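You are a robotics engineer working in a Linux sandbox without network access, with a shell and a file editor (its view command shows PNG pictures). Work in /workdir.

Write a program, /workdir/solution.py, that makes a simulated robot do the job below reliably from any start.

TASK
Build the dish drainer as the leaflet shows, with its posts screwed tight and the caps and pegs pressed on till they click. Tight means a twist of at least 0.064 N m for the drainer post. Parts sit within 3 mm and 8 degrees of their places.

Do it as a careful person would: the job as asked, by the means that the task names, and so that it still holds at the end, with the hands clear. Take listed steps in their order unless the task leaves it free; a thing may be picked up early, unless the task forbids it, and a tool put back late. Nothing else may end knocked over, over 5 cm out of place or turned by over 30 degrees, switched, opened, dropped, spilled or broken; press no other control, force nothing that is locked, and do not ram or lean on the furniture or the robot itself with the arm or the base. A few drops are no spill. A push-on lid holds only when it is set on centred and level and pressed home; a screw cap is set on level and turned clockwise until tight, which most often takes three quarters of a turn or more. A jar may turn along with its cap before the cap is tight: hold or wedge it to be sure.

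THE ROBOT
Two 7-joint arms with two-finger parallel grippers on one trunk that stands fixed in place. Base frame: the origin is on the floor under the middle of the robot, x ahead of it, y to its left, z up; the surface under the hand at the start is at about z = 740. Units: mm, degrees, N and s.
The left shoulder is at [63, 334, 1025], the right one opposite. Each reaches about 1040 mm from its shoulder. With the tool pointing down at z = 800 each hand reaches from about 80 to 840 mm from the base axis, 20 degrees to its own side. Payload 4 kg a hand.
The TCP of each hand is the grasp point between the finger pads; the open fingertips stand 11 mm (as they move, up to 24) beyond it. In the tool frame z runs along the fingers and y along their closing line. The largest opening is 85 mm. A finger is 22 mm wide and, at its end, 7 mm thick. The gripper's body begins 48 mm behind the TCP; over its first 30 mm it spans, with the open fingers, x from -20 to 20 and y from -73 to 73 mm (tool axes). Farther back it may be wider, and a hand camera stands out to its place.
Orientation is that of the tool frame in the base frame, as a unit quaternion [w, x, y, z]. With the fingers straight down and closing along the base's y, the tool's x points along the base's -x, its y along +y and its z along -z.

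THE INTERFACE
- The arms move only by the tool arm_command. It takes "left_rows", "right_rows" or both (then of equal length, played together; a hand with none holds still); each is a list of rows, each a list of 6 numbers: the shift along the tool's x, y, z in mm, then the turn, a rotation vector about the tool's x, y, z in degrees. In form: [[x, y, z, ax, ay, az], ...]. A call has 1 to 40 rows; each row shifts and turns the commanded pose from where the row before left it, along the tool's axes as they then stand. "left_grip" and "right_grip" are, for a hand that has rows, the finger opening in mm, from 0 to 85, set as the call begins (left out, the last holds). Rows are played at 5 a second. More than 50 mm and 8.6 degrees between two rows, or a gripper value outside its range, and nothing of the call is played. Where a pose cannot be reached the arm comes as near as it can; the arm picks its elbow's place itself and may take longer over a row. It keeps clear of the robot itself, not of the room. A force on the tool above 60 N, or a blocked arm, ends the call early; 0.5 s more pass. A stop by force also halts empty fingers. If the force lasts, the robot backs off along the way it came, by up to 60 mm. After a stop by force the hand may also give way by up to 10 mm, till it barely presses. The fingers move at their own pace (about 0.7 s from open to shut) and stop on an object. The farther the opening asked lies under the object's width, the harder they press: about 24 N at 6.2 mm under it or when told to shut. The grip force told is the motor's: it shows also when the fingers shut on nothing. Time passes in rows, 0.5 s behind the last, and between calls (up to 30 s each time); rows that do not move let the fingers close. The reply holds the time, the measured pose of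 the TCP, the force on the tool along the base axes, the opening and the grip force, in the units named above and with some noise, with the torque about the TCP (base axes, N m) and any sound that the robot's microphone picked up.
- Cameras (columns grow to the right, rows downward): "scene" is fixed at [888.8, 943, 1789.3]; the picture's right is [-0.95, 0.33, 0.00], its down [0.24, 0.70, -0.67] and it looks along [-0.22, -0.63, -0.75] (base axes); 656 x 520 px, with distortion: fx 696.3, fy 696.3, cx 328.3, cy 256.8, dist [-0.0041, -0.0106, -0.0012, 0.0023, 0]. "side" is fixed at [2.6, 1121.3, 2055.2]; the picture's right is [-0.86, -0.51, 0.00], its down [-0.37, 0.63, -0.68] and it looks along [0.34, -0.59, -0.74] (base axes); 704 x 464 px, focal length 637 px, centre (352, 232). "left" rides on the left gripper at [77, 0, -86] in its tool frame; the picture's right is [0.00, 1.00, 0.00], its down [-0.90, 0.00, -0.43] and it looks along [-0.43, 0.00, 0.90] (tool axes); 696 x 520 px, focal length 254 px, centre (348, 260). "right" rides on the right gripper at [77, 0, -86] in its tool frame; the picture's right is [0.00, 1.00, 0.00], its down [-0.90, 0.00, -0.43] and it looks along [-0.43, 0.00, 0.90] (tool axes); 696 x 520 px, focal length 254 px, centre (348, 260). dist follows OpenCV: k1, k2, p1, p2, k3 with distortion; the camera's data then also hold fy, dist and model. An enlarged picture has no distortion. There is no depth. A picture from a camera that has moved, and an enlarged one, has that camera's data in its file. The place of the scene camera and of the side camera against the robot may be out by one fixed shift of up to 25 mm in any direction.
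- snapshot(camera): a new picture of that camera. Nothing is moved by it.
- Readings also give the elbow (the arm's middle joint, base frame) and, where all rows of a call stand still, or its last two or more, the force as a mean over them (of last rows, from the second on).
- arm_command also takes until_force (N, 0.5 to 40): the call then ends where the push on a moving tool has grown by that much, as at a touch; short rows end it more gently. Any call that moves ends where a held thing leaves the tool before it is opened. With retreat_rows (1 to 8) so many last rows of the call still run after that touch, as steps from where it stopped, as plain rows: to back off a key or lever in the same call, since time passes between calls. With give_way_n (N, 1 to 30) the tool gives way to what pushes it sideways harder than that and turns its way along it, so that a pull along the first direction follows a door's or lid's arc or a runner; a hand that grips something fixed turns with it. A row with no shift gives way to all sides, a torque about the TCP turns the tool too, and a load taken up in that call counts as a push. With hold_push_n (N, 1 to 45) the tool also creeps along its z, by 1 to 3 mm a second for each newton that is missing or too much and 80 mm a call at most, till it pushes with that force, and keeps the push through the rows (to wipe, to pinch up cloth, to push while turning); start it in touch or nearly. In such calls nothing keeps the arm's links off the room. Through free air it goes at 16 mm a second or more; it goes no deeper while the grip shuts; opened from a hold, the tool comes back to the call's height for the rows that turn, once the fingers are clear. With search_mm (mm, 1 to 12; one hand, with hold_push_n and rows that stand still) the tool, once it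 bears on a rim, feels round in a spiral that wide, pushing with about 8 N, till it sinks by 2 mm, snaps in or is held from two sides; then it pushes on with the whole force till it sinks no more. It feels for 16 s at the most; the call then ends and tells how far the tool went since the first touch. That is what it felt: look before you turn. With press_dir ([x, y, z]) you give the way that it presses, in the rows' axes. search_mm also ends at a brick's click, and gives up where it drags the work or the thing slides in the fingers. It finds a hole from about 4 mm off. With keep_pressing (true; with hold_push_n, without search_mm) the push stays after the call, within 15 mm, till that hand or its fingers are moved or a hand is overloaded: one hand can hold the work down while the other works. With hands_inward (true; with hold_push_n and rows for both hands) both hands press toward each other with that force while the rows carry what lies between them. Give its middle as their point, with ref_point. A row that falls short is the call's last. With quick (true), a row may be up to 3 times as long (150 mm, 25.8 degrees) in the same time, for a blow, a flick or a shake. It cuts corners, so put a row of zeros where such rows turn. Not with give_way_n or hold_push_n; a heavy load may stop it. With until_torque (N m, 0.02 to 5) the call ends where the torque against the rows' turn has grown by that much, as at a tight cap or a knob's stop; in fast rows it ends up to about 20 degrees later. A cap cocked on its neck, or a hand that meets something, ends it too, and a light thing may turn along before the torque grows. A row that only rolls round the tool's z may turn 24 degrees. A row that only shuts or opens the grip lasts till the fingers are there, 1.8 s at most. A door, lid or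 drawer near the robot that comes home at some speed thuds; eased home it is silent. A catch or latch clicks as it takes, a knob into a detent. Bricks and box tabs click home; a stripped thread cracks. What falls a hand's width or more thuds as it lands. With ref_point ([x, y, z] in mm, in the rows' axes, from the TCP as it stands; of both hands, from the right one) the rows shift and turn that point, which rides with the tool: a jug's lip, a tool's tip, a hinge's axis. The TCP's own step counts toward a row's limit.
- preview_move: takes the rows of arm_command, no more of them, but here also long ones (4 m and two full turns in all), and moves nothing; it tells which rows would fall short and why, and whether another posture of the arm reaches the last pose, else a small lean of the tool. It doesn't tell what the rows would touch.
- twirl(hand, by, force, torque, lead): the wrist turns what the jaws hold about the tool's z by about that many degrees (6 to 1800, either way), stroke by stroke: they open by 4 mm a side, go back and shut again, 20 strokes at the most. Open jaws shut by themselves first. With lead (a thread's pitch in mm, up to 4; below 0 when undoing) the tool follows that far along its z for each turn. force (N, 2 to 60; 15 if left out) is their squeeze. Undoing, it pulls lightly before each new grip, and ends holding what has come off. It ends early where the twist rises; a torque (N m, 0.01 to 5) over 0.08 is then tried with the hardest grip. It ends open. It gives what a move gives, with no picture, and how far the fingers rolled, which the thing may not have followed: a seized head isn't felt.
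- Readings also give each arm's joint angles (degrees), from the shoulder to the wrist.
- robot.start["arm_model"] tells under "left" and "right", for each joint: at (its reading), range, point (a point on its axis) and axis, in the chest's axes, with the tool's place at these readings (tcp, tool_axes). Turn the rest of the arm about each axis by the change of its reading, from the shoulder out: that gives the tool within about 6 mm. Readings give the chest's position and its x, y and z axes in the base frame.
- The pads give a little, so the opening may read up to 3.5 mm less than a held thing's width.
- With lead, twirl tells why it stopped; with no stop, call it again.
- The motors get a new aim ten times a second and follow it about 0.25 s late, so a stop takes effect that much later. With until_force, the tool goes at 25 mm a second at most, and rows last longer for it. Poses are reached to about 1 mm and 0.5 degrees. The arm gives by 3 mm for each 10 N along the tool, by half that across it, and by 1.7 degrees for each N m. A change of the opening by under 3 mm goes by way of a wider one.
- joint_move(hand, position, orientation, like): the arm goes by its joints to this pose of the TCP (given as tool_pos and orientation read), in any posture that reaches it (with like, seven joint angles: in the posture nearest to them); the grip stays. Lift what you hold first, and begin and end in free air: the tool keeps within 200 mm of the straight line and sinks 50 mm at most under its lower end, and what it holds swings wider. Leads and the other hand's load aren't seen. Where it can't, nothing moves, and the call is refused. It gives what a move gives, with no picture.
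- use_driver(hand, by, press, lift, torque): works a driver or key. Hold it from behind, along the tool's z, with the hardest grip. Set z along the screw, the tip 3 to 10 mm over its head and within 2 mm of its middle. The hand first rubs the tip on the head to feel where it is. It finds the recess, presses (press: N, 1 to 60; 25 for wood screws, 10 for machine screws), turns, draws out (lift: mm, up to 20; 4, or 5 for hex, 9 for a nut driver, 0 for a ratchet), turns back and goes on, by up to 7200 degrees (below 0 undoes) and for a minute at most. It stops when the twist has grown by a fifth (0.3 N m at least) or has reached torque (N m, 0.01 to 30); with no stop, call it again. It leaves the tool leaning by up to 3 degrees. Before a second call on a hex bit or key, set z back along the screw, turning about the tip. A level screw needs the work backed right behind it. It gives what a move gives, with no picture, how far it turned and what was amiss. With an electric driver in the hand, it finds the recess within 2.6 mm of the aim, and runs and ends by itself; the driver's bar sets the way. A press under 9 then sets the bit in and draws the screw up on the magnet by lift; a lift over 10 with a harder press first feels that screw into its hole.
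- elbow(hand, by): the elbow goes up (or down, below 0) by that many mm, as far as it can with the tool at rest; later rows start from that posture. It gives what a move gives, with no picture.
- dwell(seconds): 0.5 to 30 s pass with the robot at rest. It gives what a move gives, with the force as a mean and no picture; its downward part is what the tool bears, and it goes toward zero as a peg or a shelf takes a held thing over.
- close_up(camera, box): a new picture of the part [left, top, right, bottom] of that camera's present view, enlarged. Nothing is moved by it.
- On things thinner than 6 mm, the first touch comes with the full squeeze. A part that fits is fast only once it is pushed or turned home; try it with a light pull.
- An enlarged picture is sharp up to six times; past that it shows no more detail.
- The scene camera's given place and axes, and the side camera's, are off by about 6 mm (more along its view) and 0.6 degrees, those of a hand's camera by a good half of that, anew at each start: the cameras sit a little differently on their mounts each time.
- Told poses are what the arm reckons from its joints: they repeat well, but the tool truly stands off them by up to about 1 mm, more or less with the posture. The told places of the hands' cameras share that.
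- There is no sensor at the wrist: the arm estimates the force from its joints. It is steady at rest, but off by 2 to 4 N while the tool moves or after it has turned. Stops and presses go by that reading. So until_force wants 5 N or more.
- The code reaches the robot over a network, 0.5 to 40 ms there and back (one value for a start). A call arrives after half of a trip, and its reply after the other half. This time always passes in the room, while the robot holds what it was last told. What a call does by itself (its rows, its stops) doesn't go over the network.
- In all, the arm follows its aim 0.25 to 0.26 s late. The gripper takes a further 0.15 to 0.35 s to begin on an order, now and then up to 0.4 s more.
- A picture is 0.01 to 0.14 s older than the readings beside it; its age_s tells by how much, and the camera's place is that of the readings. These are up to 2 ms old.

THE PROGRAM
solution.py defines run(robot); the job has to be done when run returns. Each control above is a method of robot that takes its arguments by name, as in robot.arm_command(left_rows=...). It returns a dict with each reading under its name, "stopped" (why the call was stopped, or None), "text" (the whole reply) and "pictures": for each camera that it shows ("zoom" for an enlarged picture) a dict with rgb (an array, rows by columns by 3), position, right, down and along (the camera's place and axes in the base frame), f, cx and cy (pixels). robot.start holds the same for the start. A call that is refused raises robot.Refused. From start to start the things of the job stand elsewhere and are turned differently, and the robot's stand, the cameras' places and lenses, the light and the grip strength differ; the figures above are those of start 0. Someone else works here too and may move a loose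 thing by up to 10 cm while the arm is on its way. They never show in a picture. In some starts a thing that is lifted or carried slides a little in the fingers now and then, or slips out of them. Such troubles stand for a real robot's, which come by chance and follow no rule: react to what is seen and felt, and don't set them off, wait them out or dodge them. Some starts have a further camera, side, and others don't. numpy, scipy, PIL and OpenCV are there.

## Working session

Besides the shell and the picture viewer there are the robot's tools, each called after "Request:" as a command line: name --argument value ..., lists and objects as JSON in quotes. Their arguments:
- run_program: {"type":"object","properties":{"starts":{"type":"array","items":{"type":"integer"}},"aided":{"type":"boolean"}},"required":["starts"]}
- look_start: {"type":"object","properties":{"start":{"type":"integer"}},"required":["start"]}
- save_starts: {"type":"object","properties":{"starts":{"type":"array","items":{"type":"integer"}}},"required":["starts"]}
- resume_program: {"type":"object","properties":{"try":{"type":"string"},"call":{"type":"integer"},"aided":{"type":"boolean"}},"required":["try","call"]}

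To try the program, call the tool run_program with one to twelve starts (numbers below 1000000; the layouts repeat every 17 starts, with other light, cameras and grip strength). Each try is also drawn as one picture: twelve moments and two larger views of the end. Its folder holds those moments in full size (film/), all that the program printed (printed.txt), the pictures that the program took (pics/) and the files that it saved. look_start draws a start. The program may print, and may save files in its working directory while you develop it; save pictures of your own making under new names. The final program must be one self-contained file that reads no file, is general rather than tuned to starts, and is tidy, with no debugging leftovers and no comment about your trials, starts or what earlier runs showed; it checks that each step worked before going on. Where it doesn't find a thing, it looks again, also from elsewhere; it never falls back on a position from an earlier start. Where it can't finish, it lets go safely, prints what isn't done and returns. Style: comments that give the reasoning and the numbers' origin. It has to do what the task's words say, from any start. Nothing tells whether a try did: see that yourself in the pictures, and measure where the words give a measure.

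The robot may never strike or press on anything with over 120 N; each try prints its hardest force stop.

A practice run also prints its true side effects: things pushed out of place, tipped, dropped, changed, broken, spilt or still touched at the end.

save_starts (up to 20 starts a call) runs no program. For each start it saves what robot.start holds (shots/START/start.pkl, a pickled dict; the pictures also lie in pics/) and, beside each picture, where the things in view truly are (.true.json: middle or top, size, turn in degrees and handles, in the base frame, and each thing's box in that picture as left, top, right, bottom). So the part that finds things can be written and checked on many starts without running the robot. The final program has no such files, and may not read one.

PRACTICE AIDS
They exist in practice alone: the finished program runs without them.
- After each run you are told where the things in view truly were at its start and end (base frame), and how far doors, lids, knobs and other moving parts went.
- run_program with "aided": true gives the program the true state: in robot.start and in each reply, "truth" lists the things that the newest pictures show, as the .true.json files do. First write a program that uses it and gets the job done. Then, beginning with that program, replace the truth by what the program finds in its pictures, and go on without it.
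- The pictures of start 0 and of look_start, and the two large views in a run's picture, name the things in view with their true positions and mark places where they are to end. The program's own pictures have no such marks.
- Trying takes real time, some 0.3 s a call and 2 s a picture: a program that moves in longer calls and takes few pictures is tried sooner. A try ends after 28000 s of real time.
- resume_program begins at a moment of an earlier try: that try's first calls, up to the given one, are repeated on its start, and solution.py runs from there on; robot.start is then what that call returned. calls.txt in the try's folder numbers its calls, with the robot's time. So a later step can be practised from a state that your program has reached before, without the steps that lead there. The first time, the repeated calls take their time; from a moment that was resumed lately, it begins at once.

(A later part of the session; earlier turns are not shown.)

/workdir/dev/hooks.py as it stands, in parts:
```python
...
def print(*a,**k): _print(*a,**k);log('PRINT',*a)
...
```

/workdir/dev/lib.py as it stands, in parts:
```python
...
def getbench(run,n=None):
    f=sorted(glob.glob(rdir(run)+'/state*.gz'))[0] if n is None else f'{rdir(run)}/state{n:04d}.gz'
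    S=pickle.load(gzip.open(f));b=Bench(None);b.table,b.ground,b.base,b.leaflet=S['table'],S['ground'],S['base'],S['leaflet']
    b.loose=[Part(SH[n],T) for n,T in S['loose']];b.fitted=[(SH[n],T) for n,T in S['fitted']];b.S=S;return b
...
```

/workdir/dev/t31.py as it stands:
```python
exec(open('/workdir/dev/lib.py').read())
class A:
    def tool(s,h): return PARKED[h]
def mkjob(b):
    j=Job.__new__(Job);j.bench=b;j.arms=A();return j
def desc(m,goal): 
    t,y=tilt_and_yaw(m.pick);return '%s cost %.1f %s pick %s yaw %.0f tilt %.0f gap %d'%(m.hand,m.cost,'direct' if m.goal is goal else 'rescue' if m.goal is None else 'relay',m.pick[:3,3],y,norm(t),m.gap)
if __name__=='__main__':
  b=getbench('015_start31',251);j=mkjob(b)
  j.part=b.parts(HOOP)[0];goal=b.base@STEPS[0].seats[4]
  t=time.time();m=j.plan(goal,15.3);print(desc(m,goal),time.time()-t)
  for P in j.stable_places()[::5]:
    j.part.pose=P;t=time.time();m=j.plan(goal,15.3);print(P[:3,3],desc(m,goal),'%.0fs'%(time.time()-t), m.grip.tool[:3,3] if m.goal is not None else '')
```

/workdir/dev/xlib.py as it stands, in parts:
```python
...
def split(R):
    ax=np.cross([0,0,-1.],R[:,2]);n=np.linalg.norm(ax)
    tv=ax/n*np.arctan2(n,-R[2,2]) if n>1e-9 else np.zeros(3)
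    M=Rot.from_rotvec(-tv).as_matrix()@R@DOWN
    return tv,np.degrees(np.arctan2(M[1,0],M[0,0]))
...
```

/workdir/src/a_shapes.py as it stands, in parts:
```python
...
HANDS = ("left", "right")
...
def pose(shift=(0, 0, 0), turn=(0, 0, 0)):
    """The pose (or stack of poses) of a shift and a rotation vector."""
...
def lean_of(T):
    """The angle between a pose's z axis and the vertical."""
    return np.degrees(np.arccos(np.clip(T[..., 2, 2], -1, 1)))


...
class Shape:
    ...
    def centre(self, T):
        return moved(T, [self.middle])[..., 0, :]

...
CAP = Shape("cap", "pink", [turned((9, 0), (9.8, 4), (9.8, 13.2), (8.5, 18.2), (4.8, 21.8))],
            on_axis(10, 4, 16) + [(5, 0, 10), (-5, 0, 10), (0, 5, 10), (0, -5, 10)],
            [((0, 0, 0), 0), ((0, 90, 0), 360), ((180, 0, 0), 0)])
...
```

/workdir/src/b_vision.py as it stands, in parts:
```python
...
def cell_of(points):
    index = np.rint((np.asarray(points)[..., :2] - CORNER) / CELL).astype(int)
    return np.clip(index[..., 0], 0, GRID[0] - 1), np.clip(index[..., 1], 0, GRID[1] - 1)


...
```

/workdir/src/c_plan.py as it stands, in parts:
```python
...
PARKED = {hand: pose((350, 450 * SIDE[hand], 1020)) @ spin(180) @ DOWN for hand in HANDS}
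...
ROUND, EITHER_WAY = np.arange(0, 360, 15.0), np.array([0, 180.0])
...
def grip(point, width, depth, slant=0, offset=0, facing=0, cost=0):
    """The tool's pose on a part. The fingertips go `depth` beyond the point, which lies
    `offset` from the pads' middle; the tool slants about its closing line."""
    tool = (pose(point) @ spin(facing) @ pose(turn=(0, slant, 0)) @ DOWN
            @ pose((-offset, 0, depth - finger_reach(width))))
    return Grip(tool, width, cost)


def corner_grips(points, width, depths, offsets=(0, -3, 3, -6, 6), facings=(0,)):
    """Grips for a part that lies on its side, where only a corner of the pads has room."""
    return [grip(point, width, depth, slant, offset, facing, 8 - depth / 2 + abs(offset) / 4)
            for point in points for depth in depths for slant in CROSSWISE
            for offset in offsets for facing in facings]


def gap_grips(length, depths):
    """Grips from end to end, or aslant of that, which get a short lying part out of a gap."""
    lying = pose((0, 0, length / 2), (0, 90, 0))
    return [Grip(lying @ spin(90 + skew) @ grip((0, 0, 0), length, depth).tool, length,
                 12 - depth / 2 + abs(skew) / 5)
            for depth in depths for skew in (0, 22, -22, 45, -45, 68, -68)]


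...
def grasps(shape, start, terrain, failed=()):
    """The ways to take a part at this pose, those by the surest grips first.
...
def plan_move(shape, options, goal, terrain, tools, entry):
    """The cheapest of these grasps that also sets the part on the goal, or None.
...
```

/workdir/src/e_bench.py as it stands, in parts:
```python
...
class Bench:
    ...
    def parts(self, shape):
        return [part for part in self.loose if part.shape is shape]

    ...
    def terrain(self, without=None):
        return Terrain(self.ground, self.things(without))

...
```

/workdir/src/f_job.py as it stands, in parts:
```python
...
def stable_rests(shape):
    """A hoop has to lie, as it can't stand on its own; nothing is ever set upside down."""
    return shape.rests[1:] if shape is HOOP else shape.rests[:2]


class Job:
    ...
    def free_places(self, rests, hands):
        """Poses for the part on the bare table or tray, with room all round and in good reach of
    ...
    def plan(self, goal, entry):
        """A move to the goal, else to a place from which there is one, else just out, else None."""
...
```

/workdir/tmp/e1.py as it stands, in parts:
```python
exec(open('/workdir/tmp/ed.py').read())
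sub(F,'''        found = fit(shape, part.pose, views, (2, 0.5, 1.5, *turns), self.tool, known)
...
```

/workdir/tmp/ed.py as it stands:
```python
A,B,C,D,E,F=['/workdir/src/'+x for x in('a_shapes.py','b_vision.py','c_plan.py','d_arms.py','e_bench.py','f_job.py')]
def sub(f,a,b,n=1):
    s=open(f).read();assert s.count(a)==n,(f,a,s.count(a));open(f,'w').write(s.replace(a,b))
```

```bash
cd /workdir && cat dev/lib.py; cat dev/t83.py; cat src/c_plan.py
```

```text
import pickle,json,time,sys,glob,gzip,os
for f in sorted(glob.glob('/workdir/src/[a-f]_*.py')): exec(compile(open(f).read(),f,'exec'))
sys.path.insert(0,'/workdir/dev')
from mont import mont
np.set_printoptions(precision=2,suppress=True,linewidth=170)
SH={s.name:s for s in (BASE,HOOP,POST,CAP,PEG,CUP,SHELF,LEAFLET)}
def rdir(run): return sorted(glob.glob(f'/workdir/runs/{run}*'))[0]
def getv(run,n):
    d=pickle.load(open(f'{rdir(run)}/v/{n:04d}.pkl','rb'));v=View.__new__(View);v.__dict__=d
    l=Lens();l.__dict__=d['lens'];v.lens=l;resign(v);return v
def getf(run,k):
    F=pickle.load(open(f'{rdir(run)}/f/{k:04d}.pkl','rb'));V=[]
    for n,told,extra,err in F['views']:
        v=getv(run,n);v.told=told;v.hand_pieces=v.hand_pieces[:len(v.hand_pieces)]+list(extra);v.lens.error=err;V.append(v)
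    F['views']=V;F['shape']=SH.get(F['shape']) or Shape('x','dark',[TRAY],marks=F['marks'],screens=F.get('screens',()));F['known']=[k.astype(float) for k in F['known']];return F
def draw(view,items,known=(),mask=True):
    im=view.rgb.copy()
    if mask:
        for c in cv2.findContours(view.fingers,cv2.RETR_LIST,cv2.CHAIN_APPROX_NONE)[0]: cv2.drawContours(im,[c],-1,(0,120,255),1)
    for shape,T in items:
        line=outline(shape,T,view,known)
        if len(line.points)<2: continue
        e,ok=find_edges(view,line,T,1.2)
        for u,k in zip(view.project(moved(T,line.points)),ok): cv2.circle(im,tuple(int(round(v)) for v in u),1,(0,255,0) if k else (255,255,0),-1)
    return im
def truth(s):
    D={}
    for f in glob.glob(f'/workdir/shots/{s%17}/pics/*.true.json'):
        for t in json.load(open(f))['things']: D[(t['name'],tuple(t['centre']))]=t
    return list(D.values())
def getbench(run,n=None):
    f=sorted(glob.glob(rdir(run)+'/state*.gz'))[0] if n is None else f'{rdir(run)}/state{n:04d}.gz'
    S=pickle.load(gzip.open(f));b=Bench(None);b.table,b.ground,b.base,b.leaflet=S['table'],S['ground'],S['base'],S['leaflet']
    b.loose=[Part(SH[n],T) for n,T in S['loose']];b.fitted=[(SH[n],T) for n,T in S['fitted']];b.S=S;return b
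def survey_views(run):
    b=getbench(run);V=[]
    for f in sorted(glob.glob(rdir(run)+'/v/*.pkl')):
        n=int(os.path.basename(f)[:4])
        if n>b.S['n']: break
        v=getv(run,n);v.lens.__dict__.update(b.S['lenses'][v.hand]);V.append(v)
    return b,V
RUNS14=['014_start17','014_start20','014_start24','014_start33']
def resign(v):
    light,red,warm=v.layers();v.signs=np.dstack([2.5*np.minimum(red,0)-light,(red-warm/2)/(light+12),red])
exec(open('/workdir/dev/t31.py').read().split("if __name__")[0])
for n in (990,1048):
    b=getbench('025_start61',n);j=mkjob(b)
    if n==990: b.loose=[p for p in b.loose if p.shape is not CAP]+getbench('025_start61',1048).parts(CAP)
    part=b.parts(CAP)[0];j.part=part;seat=b.S['seats']['cap'][3]
    for k in range(3):
        m=j.plan(b.base@seat,14)
        if m: print(n,desc(m,None));break
        p=j.plan_pull();print(n,p and (p[0],moved(inverse(b.base)@p[1],[(0,0,24)]),180-lean_of(p[1]),p[2][:3,3]))
        if p: b.base=p[2]@b.base


# ---------------------------------------------------------------------------- reach

# From the robot's arm model: shoulders, upper arm, forearm, and from the wrist to the TCP.
SIDE, OTHER = {"left": 1, "right": -1}, {"left": "right", "right": "left"}
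SHOULDER = {hand: np.array([60, 330 * SIDE[hand], 1025.0]) for hand in HANDS}
UPPER_ARM, FOREARM, WRIST = 420.8, 314.4, 309.5
LONGEST = UPPER_ARM + FOREARM - 13
DOWN = pose(turn=(0, 180, 0))
PARKED = {hand: pose((350, 450 * SIDE[hand], 1020)) @ spin(180) @ DOWN for hand in HANDS}
# The spot on the table that both hands reach best.
MIDDLE = np.array([450, 0])
# The hands' middle lines keep this far apart, as each one's camera stands out 100 mm.
ARM_GAP = 215
Posture = namedtuple("Posture", "reach twist bend roll")


def wrist_of(tools):
    return tools[..., :3, 3] - WRIST * tools[..., :3, 2]


def posture(hand, tools):
    """The wrist's distance from the shoulder, and joints 5, 6 and 7, with the elbow up."""
    arm = wrist_of(tools) - SHOULDER[hand]
    reach = norm(arm)
    corner = (FOREARM ** 2 + reach ** 2 - UPPER_ARM ** 2) / (2 * FOREARM * reach)
    slope = np.degrees(np.arccos(arm[..., 2] / reach) + np.arccos(np.clip(corner, -1, 1)))
    forearm = (spin(np.degrees(np.arctan2(arm[..., 1], arm[..., 0])))
               @ pose(turn=np.multiply.outer(slope, (0, 1, 0))))
    M = np.swapaxes(forearm[..., :3, :3], -1, -2) @ tools[..., :3, :3]
    return Posture(reach, np.degrees(np.arctan2(M[..., 1, 2], M[..., 0, 2])),
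                   np.degrees(np.arccos(np.clip(M[..., 2, 2], -1, 1))),
                   SIDE[hand] * np.degrees(np.arctan2(-M[..., 2, 1], M[..., 2, 0])))


def high_elbow(hand, tools):
    """Where the elbow is when it stands as high as it can."""
    arm = wrist_of(tools) - SHOULDER[hand]
    reach = norm(arm)[..., None]
    along = np.minimum((UPPER_ARM ** 2 - FOREARM ** 2 + reach ** 2) / (2 * reach), UPPER_ARM)
    across = UP - arm * arm[..., 2:] / reach ** 2
    return (SHOULDER[hand] + along * arm / reach
            + np.sqrt(UPPER_ARM ** 2 - along ** 2) * across / norm(across)[..., None])


def arm_gap(hand, tools, other_tool):
    """For each pose, the distance between the middle lines of the two arms.

    An upper arm has no camera and swings less than the rest, so it may come 50 mm nearer."""
    def line(side, poses):
        joints = poses[..., :3, 3], wrist_of(poses), high_elbow(side, poses), SHOULDER[side]
        return np.stack([a + (b - a) * t for a, b in zip(joints, joints[1:])
                         for t in (0, 0.25, 0.5, 0.75)], -2)
    gaps = cdist(line(hand, tools).reshape(-1, 3), line(OTHER[hand], other_tool))
    slim = 50 * (np.arange(12) > 8)
    return (gaps.reshape(len(tools), 12, 12) + slim + slim[:, None]).min((1, 2))


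def strain(hand, tools, slack=0):
    """A cost for these poses, roughly in seconds.

    It is infinite where a joint nears its end, where the other arm stands when parked, and
    where the hand lies so flat that the forearm comes down to the things on the table.
    `slack` widens these limits, in mm or degrees."""
    reach, twist, bend, roll = posture(hand, tools)
    tilt = 180 - lean_of(tools)
    excess = np.max([300 - reach, reach - LONGEST, np.abs(twist) - 95, 18 - bend, bend - 112,
                     np.abs(roll) - 160, 150 - wrist_of(tools)[:, 0], tilt - 57,
                     ARM_GAP - arm_gap(hand, tools, PARKED[OTHER[hand]])], 0)
    cost = (np.maximum(reach - 690, 0) / 10 + np.maximum(np.abs(roll) - 90, 0) / 25
            + (tilt / 20) ** 2)
    return np.where(excess < slack, cost, np.inf)


def effort(hand, start, tools):
    """Roughly the seconds that the way from one pose to others takes."""
    return (norm(tools[..., :3, 3] - start[..., :3, 3]) / 300
            + np.abs(posture(hand, tools).roll - posture(hand, start).roll) / 70)


def tilt_and_yaw(tool):
    axis = np.cross(-UP, tool[:3, 2])
    tilt = axis / (norm(axis) + 1e-9) * (180 - lean_of(tool))
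    return tilt, yaw_of(pose(turn=-tilt) @ tool @ DOWN)


def way_between(hand, start, goal, roll):
    """Poses from start to goal, turning the way round that keeps joint 7 in its range.

    The wrist goes in a straight line, so it stays in reach. `roll` is joint 7's reading.
    """
    (tilt, yaw), (end_tilt, end_yaw) = tilt_and_yaw(start), tilt_and_yaw(goal)
    ways = []
    for turn in wrapped(end_yaw - yaw) + np.array([0, 360, -360]):
        steps = max(norm(goal[:3, 3] - start[:3, 3]) / 8, abs(turn) / 3, norm(end_tilt - tilt) / 2)
        t = np.linspace(0, 1, int(steps) + 2)[:, None]
        way = pose(turn=tilt + t * (end_tilt - tilt)) @ spin(yaw + t[:, 0] * turn) @ DOWN
        way[:, :3, 3] = (1 - t) * wrist_of(start) + t * wrist_of(goal) + WRIST * way[:, :3, 2]
        # With the wrist nearly straight, joints 5 and 7 swing fast, but their sum does not.
        _, twists, _, rolls = posture(hand, way)
        rolls = np.unwrap(rolls + SIDE[hand] * twists, period=360) - SIDE[hand] * twists
        last = rolls[-1] + 360 * round((roll - rolls[0]) / 360)
        ways.append((max(abs(last), 170), len(ways), way))
    return min(ways)[2]


# ---------------------------------------------------------------------------- room

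def surface_points(pieces, spacing):
    points = []
    for piece in pieces:
        for corners in piece[ConvexHull(piece).simplices]:
            n = int(norm(corners - np.roll(corners, 1, 0)).max() / spacing * 1.5) + 1
            shares = [(i, j, n - i - j) for i in range(n + 1) for j in range(n + 1 - i)]
            points.append(np.array(shares) / n @ corners)
    points = np.concatenate(pieces + points)
    return points[np.unique(np.rint(points / spacing), axis=0, return_index=True)[1]]


@functools.lru_cache(None)
def gripper_points(opening):
    fingers, body = gripper_pieces(opening)
    return surface_points(fingers, 4), surface_points(body + CAMERA_PIECES, 14)


@functools.lru_cache(None)
def shape_points(shape):
    return surface_points(shape.solids, 5)


def draw_heights(heights, shape, T):
    """Raises the height map to the top of this thing, 1 mm wider all round."""
    for piece, faces in zip(shape.solids, shape.faces):
        world = moved(T, piece)
        (i0, i1), (j0, j1) = cell_of([world.min(0) - CELL, world.max(0) + CELL])
        x, y = np.meshgrid(np.arange(i0, i1 + 1), np.arange(j0, j1 + 1), indexing="ij")
        normals = faces[:, :3] @ T[:3, :3].T
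        offsets = faces[:, 3] - normals @ T[:3, 3] - norm(normals[:, :2])
        upward = np.where(np.abs(normals[:, 2]) < 1e-4, 1e-4, normals[:, 2])
        levels = -((np.dstack([x, y]) * CELL + CORNER) @ normals[:, :2].T + offsets) / upward
        top = np.minimum(levels[..., upward > 0].min(2), world[:, 2].max())
        inside = top >= levels[..., upward < 0].max(2) - 0.5
        patch = heights[i0:i1 + 1, j0:j1 + 1]
        patch[inside] = np.maximum(patch, top)[inside]


class Terrain:
    """How high things stand on the table. All moves near things are vertical, so a pose
    that lies above this map can also be reached from above."""

    def __init__(self, ground, things):
        self.heights = ground.copy()
        for shape, T in things:
            draw_heights(self.heights, shape, T)
        self.maps = {0: self.heights}

    def clearance(self, poses, points, margin=0):
        """How far the points stay above all that stands within the margin of them."""
        if margin not in self.maps:
            self.maps[margin] = widened(self.heights, margin)
        world = moved(poses, points)
        return (world[..., 2] - self.maps[margin][cell_of(world)]).min(-1)

    def hand_clearance(self, tools, opening, margin=0):
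        """The same for a hand; its body is known less well than its fingers and gets 8 mm more."""
        fingers, body = gripper_points(round(opening))
        return np.minimum(self.clearance(tools, fingers, margin),
                          self.clearance(tools, body, margin + 8) - 4)


def detour(hand, way, load, traps):
    """The way, bent so that the load passes over the traps as little as it can.

    The bend is a sum of five waves, found by ever finer random draws."""
    hazard = 0.1 + cv2.GaussianBlur(widened(traps.astype(np.float32), 14), (0, 0), 20 / CELL)
    orders = np.arange(1, 6)
    waves = np.sin(np.pi * np.outer(np.linspace(0, 1, len(way)), orders)) / orders
    track = moved(way, load[np.linspace(0, len(load) - 1, 12).astype(int)])
    best, draw = 0, np.random.default_rng(0).normal(size=(250, 5, 3)) * (1, 1, 0)
    draw[0] = 0
    for spread in (80, 50, 30, 15):
        trials = best + spread * draw
        shifts = waves @ trials
        lengths = norm(np.diff(way[:, :3, 3] + shifts, axis=1))
        risks = hazard[cell_of(track + shifts[:, :, None])].mean(2)[:, 1:]
        tools = (pose(shifts[:, ::5]) @ way[::5]).reshape(-1, 4, 4)
        strained = np.isinf(strain(hand, tools, 3)).reshape(len(trials), -1)
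        best = trials[np.argmin((lengths * risks).sum(1) + 100 * strained.sum(1))]
    return pose(waves @ best) @ way


def flight(hand, way, terrain, opening, load):
    """The way, with the hand 18 mm or more above the terrain. It is drawn inward where it grazes
    a wall, and where the height takes it out of reach.

    An empty hand flies over one hill. A load, given by its points in the tool frame, keeps low
    so as to land softly if it slips, but high enough to fall clear of the fingers."""
    way, planned = way.copy(), way[:, 2, 3].copy()
    for _ in range(12):
        walled = terrain.hand_clearance(way, opening, 18) < -WALL / 2
        if not walled.any():
            break
        way[walled, :2, 3] += 0.02 * (MIDDLE - way[walled, :2, 3])
    for _ in range(3):
        lack = 18 - terrain.hand_clearance(way, opening, 14)
        if load is None:
            z = np.maximum(way[:, 2, 3] + lack, planned)
            z = np.minimum(np.maximum.accumulate(z), np.maximum.accumulate(z[::-1])[::-1])
        else:
            tips = moved(way, [(0, 0, finger_reach(opening))])[:, 0, 2]
            fall = np.clip(moved(way, load)[..., 2].max(1) - tips + 4, 24, 45)
            z = way[:, 2, 3] + np.maximum(lack, fall - terrain.clearance(way, load, 14))
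            z[[0, -1]] = np.maximum(z, planned)[[0, -1]]
            z = grey_closing(maximum_filter1d(z, 5), 9)
        way[:, 2, 3] = z
        arm = wrist_of(way) - SHOULDER[hand]
        level = np.sqrt(np.maximum((LONGEST + 3) ** 2 - arm[:, 2] ** 2, 300 ** 2))
        way[:, :2, 3] -= arm[:, :2] * np.maximum(1 - level / norm(arm[:, :2]), 0)[:, None]
    return way


# ---------------------------------------------------------------------------- grips

Grip = namedtuple("Grip", "tool width cost")
Grasp = namedtuple("Grasp", "least hand grip gap starts costs")
Move = namedtuple("Move", "cost hand grip gap pick goal")
ROUND, EITHER_WAY = np.arange(0, 360, 15.0), np.array([0, 180.0])
SLANTS = (0, 10, -10, 20, -20, 30, -30, 40, -40)
CROSSWISE = (35, -35, 45, -45, 55, -55, 70, -70, 90, -90, 135, -135)


def grip(point, width, depth, slant=0, offset=0, facing=0, cost=0):
    """The tool's pose on a part. The fingertips go `depth` beyond the point, which lies
    `offset` from the pads' middle; the tool slants about its closing line."""
    tool = (pose(point) @ spin(facing) @ pose(turn=(0, slant, 0)) @ DOWN
            @ pose((-offset, 0, depth - finger_reach(width))))
    return Grip(tool, width, cost)


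def corner_grips(points, width, depths, offsets=(0, -3, 3, -6, 6), facings=(0,)):
    """Grips for a part that lies on its side, where only a corner of the pads has room."""
    return [grip(point, width, depth, slant, offset, facing, 8 - depth / 2 + abs(offset) / 4)
            for point in points for depth in depths for slant in CROSSWISE
            for offset in offsets for facing in facings]


def gap_grips(length, depths):
    """Grips from end to end, or aslant of that, which get a short lying part out of a gap."""
< truncated lines 304-305 >
...,
                 12 - depth / 2 + abs(skew) / 5)
            for depth in depths for skew in (0, 22, -22, 45, -45, 68, -68)]


def corner_drop(slant):
    """How much lower than its middle a slanted fingertip reaches."""
    return 11 * abs(np.sin(np.radians(slant)))


# For each kind: its grips, and the turns about its z that leave it the same.
GRIPS = {
    HOOP: ([grip((0, 0, 78.5), 6, 14, slant) for slant in SLANTS]
           + corner_grips([(45, 0, 52)], 6, (8, 2), (0, -9, 9), (90, -90)), EITHER_WAY),
    POST: ([grip((0, 0, 102), 14, 15, slant) for slant in SLANTS]
           + corner_grips([(0, 0, 80)], 14, (5.5, 2)), ROUND),
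    SHELF: ([grip((62.5, 0, 22), 3, 15.5 - corner_drop(slant), slant, 0, facing)
             for slant in SLANTS[:7] for facing in (90, -90)], EITHER_WAY),
    CAP: ([grip((0, 0, 10), 19, depth - corner_drop(slant), slant, cost=7 - depth)
           for slant in SLANTS for depth in (7, 4)]
          + corner_grips([(0, 0, 10), (0, 0, 13)], 19, (7, 5, 3)) + gap_grips(21.5, (7, 4)), ROUND),
    PEG: ([grip((0, 0, 48), 12, 15, slant) for slant in SLANTS]
          + corner_grips([(0, 0, 38)], 12, (5.5, 2)), ROUND),
    CUP: ([grip((0, 0, 76), 54, 9 - corner_drop(slant) / 2, slant) for slant in SLANTS]
          + [grip((0, 0, 48), 52, 12, slant, cost=4) for slant in CROSSWISE], ROUND),
}


def rod_grips(spots, width, depths, turns=ROUND):
    """For each depth, a stack of grips at any slant round these spots, whose z is a rod's axis."""
    slants = pose(turn=[(0, side * slant, 0) for side in (-1, 1) for slant in range(10, 180, 20)])
    return [Grip(combined(spots, spin(turns), slants, grip((0, 0, 0), width, depth).tool), width,
                 8 - depth / 2) for depth in depths]


def end_grips(length, skews, leans, depths):
    """Stacks of grips on a lying part, from end to end or askew of that. Beside a wall the hand
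    has to lean away, and to take the part with the edges of its pads."""
    lying = pose((0, 0, length / 2), (0, 90, 0))
    tilts = pose(turn=block(leans, range(-24, 25, 12), (0,)))
    offsets = pose([(x, 0, 0) for x in (0, -4, 4, -7, 7)])
    return [Grip(combined(lying @ spin(90 + skew + EITHER_WAY), tilts,
                          grip((0, 0, 0), length, depth).tool @ offsets),
                 length, 10 - depth / 2 + min(skew % 90, -skew % 90) / 10)
            for skew in skews for depth in depths]


def stacked(shape):
    grips, turns = GRIPS[shape]
    return [each._replace(tool=spin(turns) @ each.tool) for each in grips]


# Grips that need only lift a part out from where it has fallen, each a stack of poses.
RESCUE_GRIPS = {
    HOOP: rod_grips(np.r_[pose([(x, 0, z) for x in (-45, 45) for z in range(8, 65, 14)]),
                          pose([(x, 0, 78.5) for x in range(-26, 27, 13)], (0, 90, 0))],
                    6, (10, 5, 2.8, 1.5)),
    POST: rod_grips(pose(on_axis(*range(12, 101, 11))), 14, (12, 6, 3, 1.5)),
    SHELF: rod_grips(pose(block((-62.5, 62.5), range(-50, 51, 25), (22,)), (90, 0, 0)),
                     3, (12, 7), np.array([90, -90])),
    CAP: (stacked(CAP) + rod_grips(pose(on_axis(10)), 19, (8, 5, 3, 1.5))
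          + rod_grips(pose(on_axis(10.8), (0, 90, 0)), 21.5, (7, 4, 2))
          + end_grips(21.5, np.arange(0, 180, 22.5), range(-24, 25, 12), (6, 3))),
    PEG: (rod_grips(pose(on_axis(26, 35, 44, 53, 62)), 12, (12, 6, 3, 1.5))
          + end_grips(70.7, (0,), (0, -4, 4), (6, 3))),
    CUP: stacked(CUP) + rod_grips(pose(on_axis(25, 40, 76)), 53, (14, 7)),
}
# How much wider than the part the fingers open to take it, each with its cost (the narrow gap is
# for where room is short), and to let it go.
TAKE_GAPS, LEAVE_GAP = {20: 0, 8: 3}, 14
# Limits for the slope of the fingers' closing line, as sines: 17, 33 and 55 degrees.
LEVEL, SLOPING, STEEP = 0.3, 0.55, 0.82


def upright_frame(shape, T):
    """For a round part, the same pose with its y axis level: the fingers close along it."""
    if len(GRIPS[shape][1]) == 2:
        return T
    return T @ spin(np.degrees(np.arctan2(T[2, 1], T[2, 0])))


def pose_costs(hand, tools, width, gap, rise, terrain, floor, slack, askew):
    """The cost of holding a part at these poses and of rising from there; infinite if it can't.

    `floor` is the least room that the fingertips need under them, and `askew` the sine of the
    steepest slope of their closing line."""
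    slope = np.abs(tools[:, 2, 1])
    cost = np.where((slope < askew) & (tools[:, 2, 2] < -0.5), 20 * slope ** 2, np.inf)
    able = np.isfinite(cost)
    if able.any():
        cost[able] += sum(strain(hand, raised(tools[able], z), slack) for z in (0, rise)) / 2
    for opening in (min(width + gap, 85), width):
        able = np.isfinite(cost)
        if able.any():
            room = terrain.hand_clearance(tools[able], opening)
            snug = terrain.hand_clearance(tools[able], opening, 4) < floor
            cost[able] += np.where(room < floor - slack, np.inf, 2.0 * snug)
    return cost


def place_costs(hand, places, width, terrain, entry, slack=0):
    """`entry` is how deep the part goes into its seat, or 0 on the table. A part in a seat
    may be let go before it is home, so there the fingers may lack some room."""
    floor, askew = (-3, LEVEL) if entry else (0.5, STEEP)
    rise = max(entry + 25, 40)
    return pose_costs(hand, places, width, LEAVE_GAP, rise, terrain, floor, slack, askew)


def plan_place(hand, tool, shape, held, width, goals, terrain, entry):
    """The best pose of the tool that brings a held part to one of the goals, or None.

    The part never sits in the fingers quite as planned, so the limits are a little wider."""
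    places = np.concatenate([goal @ spin(GRIPS[shape][1]) for goal in goals]) @ inverse(held)
    costs = place_costs(hand, places, width, terrain, entry, 3) + 3 * effort(hand, tool, places)
    return places[costs.argmin()] if np.isfinite(costs.min()) else None


def pick_costs(hand, picks, width, gap, terrain, failed, askew):
    """The fingertips may just touch the table. Poses like those that have failed cost more."""
    costs = TAKE_GAPS[gap] + pose_costs(hand, picks, width, gap, 70, terrain, -0.1, 0, askew)
    for old in failed:
        distance, angle = apart(picks, old.pick)
        costs += 6 * (old.hand == hand) * (distance < 15) * (angle < 18)
    return costs


def grasps(shape, start, terrain, failed=()):
    """The ways to take a part at this pose, those by the surest grips first.

    Each holds the tool's poses round the part, and their costs."""
    grips, turns = GRIPS[shape]
    starts = upright_frame(shape, start) @ spin(turns)
    options = [(each.cost + TAKE_GAPS[gap], each, gap) for each in grips for gap in TAKE_GAPS]
    for (least, each, gap), hand in itertools.product(sorted(options, key=lambda o: o[0]), HANDS):
        picks = starts @ each.tool
        askew = SLOPING if shape in (HOOP, SHELF) else LEVEL
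        costs = each.cost + pick_costs(hand, picks, each.width, gap, terrain, failed, askew)
        if np.isfinite(costs.min()):
            yield Grasp(least, hand, each, gap, starts, costs)


def plan_move(shape, options, goal, terrain, tools, entry):
    """The cheapest of these grasps that also sets the part on the goal, or None.

    `tools` are the hands' present poses."""
    best = None
    for least, hand, each, gap, starts, costs in options:
        if best and least > best.cost:
            break
        picks, places = starts @ each.tool, goal @ spin(GRIPS[shape][1]) @ each.tool
        onward = (place_costs(hand, places, each.width, terrain, entry)
                  + effort(hand, picks[:, None], places))
        costs = costs + effort(hand, tools[hand], picks) + onward.min(1)
        if costs.min() < (best.cost if best else np.inf):
            best = Move(costs.min(), hand, each, gap, picks[costs.argmin()], goal)
    return best


def plan_rescue(shape, start, terrain, failed):
    """A move with no goal, by the best grasp there is on a part that lies awkwardly, or None."""
    best = None
    for each, gap, hand in itertools.product(RESCUE_GRIPS[shape], TAKE_GAPS, HANDS):
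        picks = upright_frame(shape, start) @ each.tool
        # A part that is held far from its middle may swing round between the pads.
        tips = moved(picks, [(0, 0, finger_reach(each.width))])[:, 0]
        costs = (each.cost + norm(tips - shape.centre(start)) / 20
                 + pick_costs(hand, picks, each.width, gap, terrain, failed, STEEP))
        if costs.min() < (best.cost if best else np.inf):
            best = Move(costs.min(), hand, each, gap, picks[costs.argmin()], None)
    return best


# Shut fingers with their tips just off the ground, behind a point that is to go along x.
PUSHERS = combined(pose([(-18, y, z) for z in (2, 5) for y in (0, 4, -4, 8, -8, 11, -11)]),
                   spin(np.arange(0, 360, 90)),
                   np.array([grip(UP * corner_drop(slant), 0, 0, slant).tool for slant in SLANTS]))


def best_push(shape, start, terrain, crowded, table):
    """For a part that lies too close by a wall for any grip: the hand, its pose and the shift
    of the push that gains the part most room, or None. Only `crowded` has the part in it."""
    points, cores = moved(start, shape_points(shape)), moved(start, shape.cores)
    floor, lengths = points[:, 2].min(), np.arange(0, 211, 7.0)
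    # The room to spare for the fingertips, the fingers and the body, which may also lean away.
    tips, fingers, body = (distance_to(terrain.heights > floor + z) for z in (4, 11, 60))
    room = np.min([tips - 20, fingers - 27, (body - 80) / 3, distance_to(1 - table) - 80], 0)
    gains = np.minimum(room, 8) - room[cell_of(cores)].max()
    best = (-2, None)
    for yaw in np.degrees(np.arctan2(*start[1::-1, 2])) + np.arange(0, 360, 5):
        ahead = spin(yaw)[:3, 0]
        shifts = pose(np.outer(lengths, ahead))
        worths = gains[cell_of(moved(shifts, cores))].max(1) - lengths / 40
        worths[np.minimum.accumulate(terrain.clearance(shifts, cores)) < 2] = -np.inf
        rear = points[points @ ahead < (points @ ahead).min() + 3].mean(0)
        tools = pose((*rear[:2], floor)) @ spin(yaw) @ PUSHERS
        for step in range(worths.argmax() + 1 if worths.max() > best[0] else 0):
            ground = terrain if step else crowded
            tools = tools[ground.hand_clearance(shifts[step] @ tools, 0) > 0]
            if not len(tools):
                break
            for hand in HANDS if step > 2 and worths[step] > best[0] else ():
                costs = (strain(hand, tools) + strain(hand, shifts[step] @ tools)) / 8
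                if worths[step] - costs.min() > best[0]:
                    best = worths[step] - costs.min(), (hand, tools[costs.argmin()], shifts[step])
    return best[1]


# Grips on the tray's rim, which is 5 mm thick and stands 8 mm above the tray's floor. The hand
# may have to lean away from the hoops.
RIM_GRIPS = combined(
    np.r_[pose(block(range(-140, 141, 20), (-107.5, 107.5), (20,))),
          pose(block((-157.5, 157.5), range(-60, 61, 20), (20,)), 90 * UP)],
    pose(turn=[(lean, 0, 0) for lean in (0, 10, -10, 20, -20)]), spin(EITHER_WAY),
    np.array([grip((0, 0, 0), 5, 7 - corner_drop(slant), slant).tool for slant in SLANTS[:5]]))
RIM_OPENING = 19


def best_pull(base, cores, terrain, crowded, table):
    """For a part with these cores that lies too close beside the drainer: the hand, its pose on
    the rim and the shift that takes the drainer away, or None. Only `crowded` has the drainer."""
    lengths = np.arange(0, 91, 6.0)
    shifts = pose(np.multiply.outer(lengths, spin(np.arange(0, 360, 5))[:, :3, 0]))
    rim = moved(raised(base, 3), surface_points(TRAY_WALLS, 8))
    # It keeps on the table, off the boards, and 10 mm from all that is higher than those. But it
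    # may be nearer than that at the outset, so the first 12 mm don't count.
    room = np.minimum(terrain.clearance(shifts, rim, 2), terrain.clearance(shifts, rim, 10) + 8)
    free = (room > 0) & table[cell_of(moved(shifts, rim))].all(-1)
    free = np.minimum.accumulate(free | (lengths[:, None] < 12))
    beside = np.abs(moved(inverse(shifts @ base), cores)[..., :2]) - (160, 110)
    # At 140 mm from the tray, even the hand's camera has room beside the shelf.
    gaps = np.minimum(norm(np.maximum(beside, 0)).min(-1), 140)
    worths = free * (gaps - gaps[0] - lengths[:, None] / 4) * (gaps[0] > 0)
    shift, tools = shifts.reshape(-1, 4, 4)[worths.argmax()], base @ RIM_GRIPS
    clear = np.minimum(crowded.hand_clearance(tools, RIM_OPENING),
                       terrain.hand_clearance(shift @ tools, RIM_OPENING)) > 0
    # A pull that passes the drainer's middle by far would twist it out of the pads.
    lever = np.abs(np.cross(tools[:, :3, 3] - base[:3, 3], shift[:3, 3])[:, 2]) / 2000
    costs = np.where(clear, [strain(hand, tools) + strain(hand, shift @ tools) + lever
                             for hand in HANDS], np.inf)
    side, best = np.unravel_index(costs.argmin(), costs.shape)
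    able = worths.max() > 12 and np.isfinite(costs.min())
    return (HANDS[side], tools[best], shift) if able else None


def plan_stroke(post, terrain, first_hand):
    """The hand, and its poses 10 degrees apart, for the best clockwise stroke on a post.

    Where no hand reaches the post from straight above, a slanted one goes round like a crank."""
    best = (0, None, None)
    for hand, each in itertools.product(HANDS, GRIPS[POST][0][:len(SLANTS)]):
        tools = post @ spin(-10.0 * np.arange(36)) @ each.tool
        costs = strain(hand, tools)
        able = np.isfinite(costs) & (terrain.hand_clearance(tools, 14 + LEAVE_GAP, 6) > 5)
        slant = 180 - lean_of(tools[0])
        for first, count in itertools.product(range(36), range(5, 24)):
            steps = (first + np.arange(count)) % 36
            if able[steps].all() and np.abs(np.diff(posture(hand, tools[steps]).roll)).max() < 40:
                worth = (count * (3 if slant < 3 else 1) * (1.2 if hand == first_hand else 1)
                         / (1 + 0.1 * costs[steps].max()))
                if worth > best[0]:
                    best = (worth, hand, tools[steps])
    return best[1:]


def viewpoints(hand, target, distance):
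    """Tool poses that show the target clear of the fingers, and their lines of sight."""
    tilts = pose(turn=[(0, 0, 0), (0, 18, 0), (0, -18, 0), (18, 0, 0), (-18, 0, 0),
                       (0, 36, 0), (0, -36, 0), (36, 0, 0), (-36, 0, 0)])
    rays = np.array([(-x, y, 1) for x in (0, 0.35, 0.75) for y in (0, -0.35, 0.35)
                     if x < 0.7 or y == 0])
    tools = (spin(ROUND)[:, None] @ DOWN @ tilts).reshape(-1, 4, 4)
    sights = moved(tools, rays / norm(rays)[:, None])
    places = target - distance * sights - moved(tools, [CAMERA[:3, 3]])
    tools = (pose(places) @ tools[:, None]).reshape(-1, 4, 4)
    able = np.isfinite(strain(hand, tools))
    return tools[able], sights.reshape(-1, 3)[able]
```

```bash
cd /workdir && ls runs/025_start67/ | head -50; cat > dev/t89.py <<'EOF'
exec(open('/workdir/dev/t31.py').read().split("if __name__")[0])
b=getbench('025_start67',788);j=mkjob(b)
print([(p.shape.name,p.centre,lean_of(p.pose)) for p in b.loose],len(b.fitted))
k=sum(s is CAP for s,_ in b.fitted);seat=b.S['seats']['cap'][k]
part=b.parts(CAP)[0];j.part=part
rng=np.random.default_rng(0)
for trial in range(8):
    xy=part.centre[:2] if trial==0 else np.array([rng.uniform(300,700),rng.uniform(-450,450)])
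    z=b.terrain(part).heights[cell_of(xy)]
    part.pose=pose((*xy,z))@CAP.rests[2][0]
    print('at',part.centre)
    for n in range(4):
        t=time.time();goal=b.base@seat;m=j.plan(goal,14)
        if m is None: print('  none');break
        print('  ',m.hand,round(m.cost,1),'GOAL' if m.goal is goal else 'RESCUE' if m.goal is None else 'relay lean %.0f'%lean_of(m.goal),'tool tilt %.0f'%(180-lean_of(m.pick)),'%.0fs'%(time.time()-t))
        if m.goal is goal or m.goal is None: break
        part.pose=m.goal
EOF
python3 dev/t89.py
```

```text
calls.txt
f
film
film.png
log.txt
pics
printed.txt
solution.py
state0081.gz
state0115.gz
state0147.gz
state0181.gz
state0216.gz
state0251.gz
state0319.gz
state0394.gz
state0466.gz
state0533.gz
state0566.gz
state0596.gz
state0628.gz
state0683.gz
state0702.gz
state0788.gz
state0871.gz
state0953.gz
state1037.gz
v
[('cup', array([ 777.45, -448.53,  783.7 ]), np.float64(0.1181810193672319)), ('peg', array([369.27, -96.67, 776.58]), np.float64(0.04884276553224045)), ('peg', array([ 648.89, -271.14,  776.05]), np.float64(0.15993180078557273)), ('cap', array([ 443.81, -159.01,  903.29]), np.float64(0.3116653678523789))] 13
at [ 443.81 -159.01  897.56]
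   left 22.6 relay lean 90 tool tilt 45 8s
   left 24.2 GOAL tool tilt 35 1s
at [ 554.78 -207.19  750.9 ]
   right 5.8 RESCUE tool tilt 20 6s
at [ 316.39 -435.13  750.9 ]
   right 4.6 RESCUE tool tilt 10 3s
at [625.31 371.48 769.9 ]
   left 23.6 relay lean 90 tool tilt 45 8s
   left 24.2 GOAL tool tilt 35 1s
at [542.65 206.55 773.9 ]
   right 25.4 relay lean 90 tool tilt 45 8s
   right 26.0 GOAL tool tilt 35 1s
at [517.45 391.57 758.9 ]
   left 4.6 RESCUE tool tilt 10 5s
at [ 626.34 -447.54  750.9 ]
   right 6.0 RESCUE tool tilt 10 1s
at [ 642.96 -419.77  750.9 ]
   right 4.6 RESCUE tool tilt 10 5s
```

```bash
cd /workdir && cat > dev/t90.py <<'EOF'
exec(open('/workdir/dev/t31.py').read().split("if __name__")[0])
b=getbench('025_start67',788);j=mkjob(b)
k=sum(s is CAP for s,_ in b.fitted);seat=b.S['seats']['cap'][k]
part=b.parts(CAP)[0];j.part=part
print(b.base)
ter=b.terrain(part)
for xy in ((316,-435),(626,-447),(517,391),(450,150)):
    z=ter.heights[cell_of(np.array(xy))]
    part.pose=pose((*xy,z))@CAP.rests[2][0]
    opts=list(grasps(CAP,part.pose,ter))
    print(xy,z,len(opts),[(o.hand,o.gap,round(float(lean_of(o.grip.tool))),o.grip.tool[:3,3].round(1).tolist(),int(np.isfinite(o.costs).sum())) for o in opts][:40])
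    n=0
    for place in j.free_places(stable_rests(CAP),HANDS):
        m=plan_move(CAP,opts,place,ter,{h:PARKED[h] for h in HANDS},0)
        if m: n+=1
    print('places',n)
im=np.clip((ter.heights-740)*6,0,255).astype(np.uint8);cv2.imwrite('/workdir/tmp/a.png',im)
EOF
python3 dev/t90.py
```

```text
[[ -0.01   1.     0.   532.91]
 [ -1.    -0.01   0.   -21.54]
 [  0.    -0.     1.   740.64]
 [  0.     0.     0.     1.  ]]
(316, -435) 740.0 24 [('right', 20, 45, [9.8, 0.0, -4.0], 13), ('right', 20, 45, [13.3, 0.0, -3.3], 12), ('right', 20, 45, [7.7, 0.0, -6.1], 14), ('right', 20, 45, [7.7, 0.0, -3.1], 13), ('right', 20, 45, [11.2, 0.0, -5.4], 14), ('right', 20, 45, [14.7, 0.0, -4.7], 11), ('right', 20, 45, [9.1, 0.0, -7.6], 14), ('right', 20, 45, [9.1, 0.0, -4.6], 13), ('right', 20, 45, [12.6, 0.0, -6.9], 14), ('right', 20, 45, [12.6, 0.0, -3.9], 11), ('right', 20, 45, [10.5, 0.0, -9.0], 14), ('right', 20, 45, [10.5, 0.0, -6.0], 14), ('right', 8, 45, [9.8, 0.0, -4.0], 14), ('right', 8, 45, [13.3, 0.0, -3.3], 14), ('right', 8, 45, [7.7, 0.0, -6.1], 14), ('right', 8, 45, [7.7, 0.0, -3.1], 14), ('right', 8, 45, [11.2, 0.0, -5.4], 14), ('right', 8, 45, [14.7, 0.0, -4.7], 14), ('right', 8, 45, [9.1, 0.0, -7.6], 14), ('right', 8, 45, [9.1, 0.0, -4.6], 14), ('right', 8, 45, [12.6, 0.0, -6.9], 14), ('right', 8, 45, [12.6, 0.0, -3.9], 14), ('right', 8, 45, [10.5, 0.0, -9.0], 14), ('right', 8, 45, [10.5, 0.0, -6.0], 14)]
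places 0
(626, -447) 740.0 0 []
places 0
(517, 391) 748.0 44 [('left', 20, 45, [9.8, 0.0, -4.0], 1), ('left', 20, 45, [-9.8, 0.0, -4.0], 1), ('left', 20, 45, [13.3, 0.0, -3.3], 2), ('left', 20, 45, [7.7, 0.0, -6.1], 2), ('left', 20, 45, [-7.7, 0.0, -6.1], 1), ('left', 20, 45, [7.7, 0.0, -3.1], 1), ('left', 20, 45, [-7.7, 0.0, -3.1], 1), ('left', 20, 45, [11.2, 0.0, -5.4], 3), ('left', 20, 45, [-11.2, 0.0, -5.4], 1), ('left', 20, 45, [14.7, 0.0, -4.7], 3), ('left', 20, 45, [9.1, 0.0, -7.6], 4), ('left', 20, 45, [-9.1, 0.0, -7.6], 1), ('left', 20, 45, [9.1, 0.0, -4.6], 1), ('left', 20, 45, [-9.1, 0.0, -4.6], 1), ('left', 20, 45, [12.6, 0.0, -6.9], 4), ('left', 20, 45, [-12.6, 0.0, -6.9], 1), ('left', 20, 45, [12.6, 0.0, -3.9], 2), ('left', 20, 45, [10.5, 0.0, -9.0], 3), ('left', 20, 45, [-10.5, 0.0, -9.0], 3), ('left', 20, 45, [10.5, 0.0, -6.0], 3), ('left', 20, 45, [-10.5, 0.0, -6.0], 1), ('left', 8, 45, [9.8, 0.0, -4.0], 2), ('left', 8, 45, [-9.8, 0.0, -4.0], 1), ('left', 8, 45, [13.3, 0.0, -3.3], 3), ('left', 8, 45, [7.7, 0.0, -6.1], 3), ('left', 8, 45, [-7.7, 0.0, -6.1], 1), ('left', 8, 45, [7.7, 0.0, -3.1], 1), ('left', 8, 45, [-7.7, 0.0, -3.1], 1), ('left', 8, 45, [11.2, 0.0, -5.4], 4), ('left', 8, 45, [-11.2, 0.0, -5.4], 2), ('left', 8, 45, [14.7, 0.0, -4.7], 3), ('left', 8, 45, [-14.7, 0.0, -4.7], 1), ('left', 8, 45, [9.1, 0.0, -7.6], 4), ('left', 8, 45, [-9.1, 0.0, -7.6], 2), ('left', 8, 45, [9.1, 0.0, -4.6], 2), ('left', 8, 45, [-9.1, 0.0, -4.6], 1), ('left', 8, 45, [12.6, 0.0, -6.9], 5), ('left', 8, 45, [-12.6, 0.0, -6.9], 3), ('left', 8, 45, [12.6, 0.0, -3.9], 3), ('left', 8, 45, [-12.6, 0.0, -3.9], 1)]
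places 0
(450, 150) 740.0 0 []
places 0
```

```bash
cd /workdir && sed -n 296,325p src/c_plan.py; cat > tmp/e2.py <<'EOF'
exec(open('/workdir/tmp/ed.py').read())
sub(C,'''          + corner_grips([(0, 0, 10), (0, 0, 13)], 19, (7, 5, 3)) + gap_grips(21.5, (7, 4)), ROUND),
''','''          + corner_grips([(0, 0, 10), (0, 0, 13)], 19, (7, 5, 3)) + gap_grips(21.5, (7, 4))
          # Upside down, it is taken by its rim and laid on its side.
          + [grip((0, 0, 7), 19, 3, 135 * side, offset, cost=7)
             for side in (-1, 1) for offset in (-3, 3)], ROUND),
''')
EOF
python3 tmp/e2.py; python3 dev/t90.py | grep places; python3 dev/t89.py
```

```text
def stacked(shape):
    grips, turns = GRIPS[shape]
    return [each._replace(tool=spin(turns) @ each.tool) for each in grips]


# Grips that need only lift a part out from where it has fallen, each a stack of poses.
RESCUE_GRIPS = {
    HOOP: rod_grips(np.r_[pose([(x, 0, z) for x in (-45, 45) for z in range(8, 65, 14)]),
                          pose([(x, 0, 78.5) for x in range(-26, 27, 13)], (0, 90, 0))],
                    6, (10, 5, 2.8, 1.5)),
    POST: rod_grips(pose(on_axis(*range(12, 101, 11))), 14, (12, 6, 3, 1.5)),
    SHELF: rod_grips(pose(block((-62.5, 62.5), range(-50, 51, 25), (22,)), (90, 0, 0)),
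                     3, (12, 7), np.array([90, -90])),
    CAP: (stacked(CAP) + rod_grips(pose(on_axis(10)), 19, (8, 5, 3, 1.5))
          + rod_grips(pose(on_axis(10.8), (0, 90, 0)), 21.5, (7, 4, 2))
          + end_grips(21.5, np.arange(0, 180, 22.5), range(-24, 25, 12), (6, 3))),
    PEG: (rod_grips(pose(on_axis(26, 35, 44, 53, 62)), 12, (12, 6, 3, 1.5))
          + end_grips(70.7, (0,), (0, -4, 4), (6, 3))),
    CUP: stacked(CUP) + rod_grips(pose(on_axis(25, 40, 76)), 53, (14, 7)),
}
# How much wider than the part the fingers open to take it, each with its cost (the narrow gap is
# for where room is short), and to let it go.
TAKE_GAPS, LEAVE_GAP = {20: 0, 8: 3}, 14
# Limits for the slope of the fingers' closing line, as sines: 17, 33 and 55 degrees.
LEVEL, SLOPING, STEEP = 0.3, 0.55, 0.82


def upright_frame(shape, T):
places 5
places 0
places 8
places 0
[('cup', array([ 777.45, -448.53,  783.7 ]), np.float64(0.1181810193672319)), ('peg', array([369.27, -96.67, 776.58]), np.float64(0.04884276553224045)), ('peg', array([ 648.89, -271.14,  776.05]), np.float64(0.15993180078557273)), ('cap', array([ 443.81, -159.01,  903.29]), np.float64(0.3116653678523789))] 13
at [ 443.81 -159.01  897.56]
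   left 22.6 relay lean 90 tool tilt 45 8s
   left 24.2 GOAL tool tilt 35 1s
at [ 554.78 -207.19  750.9 ]
   right 24.0 relay lean 90 tool tilt 45 5s
   right 26.0 GOAL tool tilt 35 1s
at [ 316.39 -435.13  750.9 ]
   right 24.0 relay lean 90 tool tilt 45 4s
   right 26.0 GOAL tool tilt 35 1s
at [625.31 371.48 769.9 ]
   left 23.6 relay lean 90 tool tilt 45 8s
   left 24.2 GOAL tool tilt 35 1s
at [542.65 206.55 773.9 ]
   left 24.6 relay lean 90 tool tilt 45 7s
   left 24.2 GOAL tool tilt 35 1s
at [517.45 391.57 758.9 ]
   left 27.5 relay lean 90 tool tilt 45 2s
   left 24.2 GOAL tool tilt 35 1s
at [ 626.34 -447.54  750.9 ]
   right 6.0 RESCUE tool tilt 10 1s
at [ 642.96 -419.77  750.9 ]
   right 29.5 relay lean 90 tool tilt 45 5s
   right 26.0 GOAL tool tilt 35 1s
```

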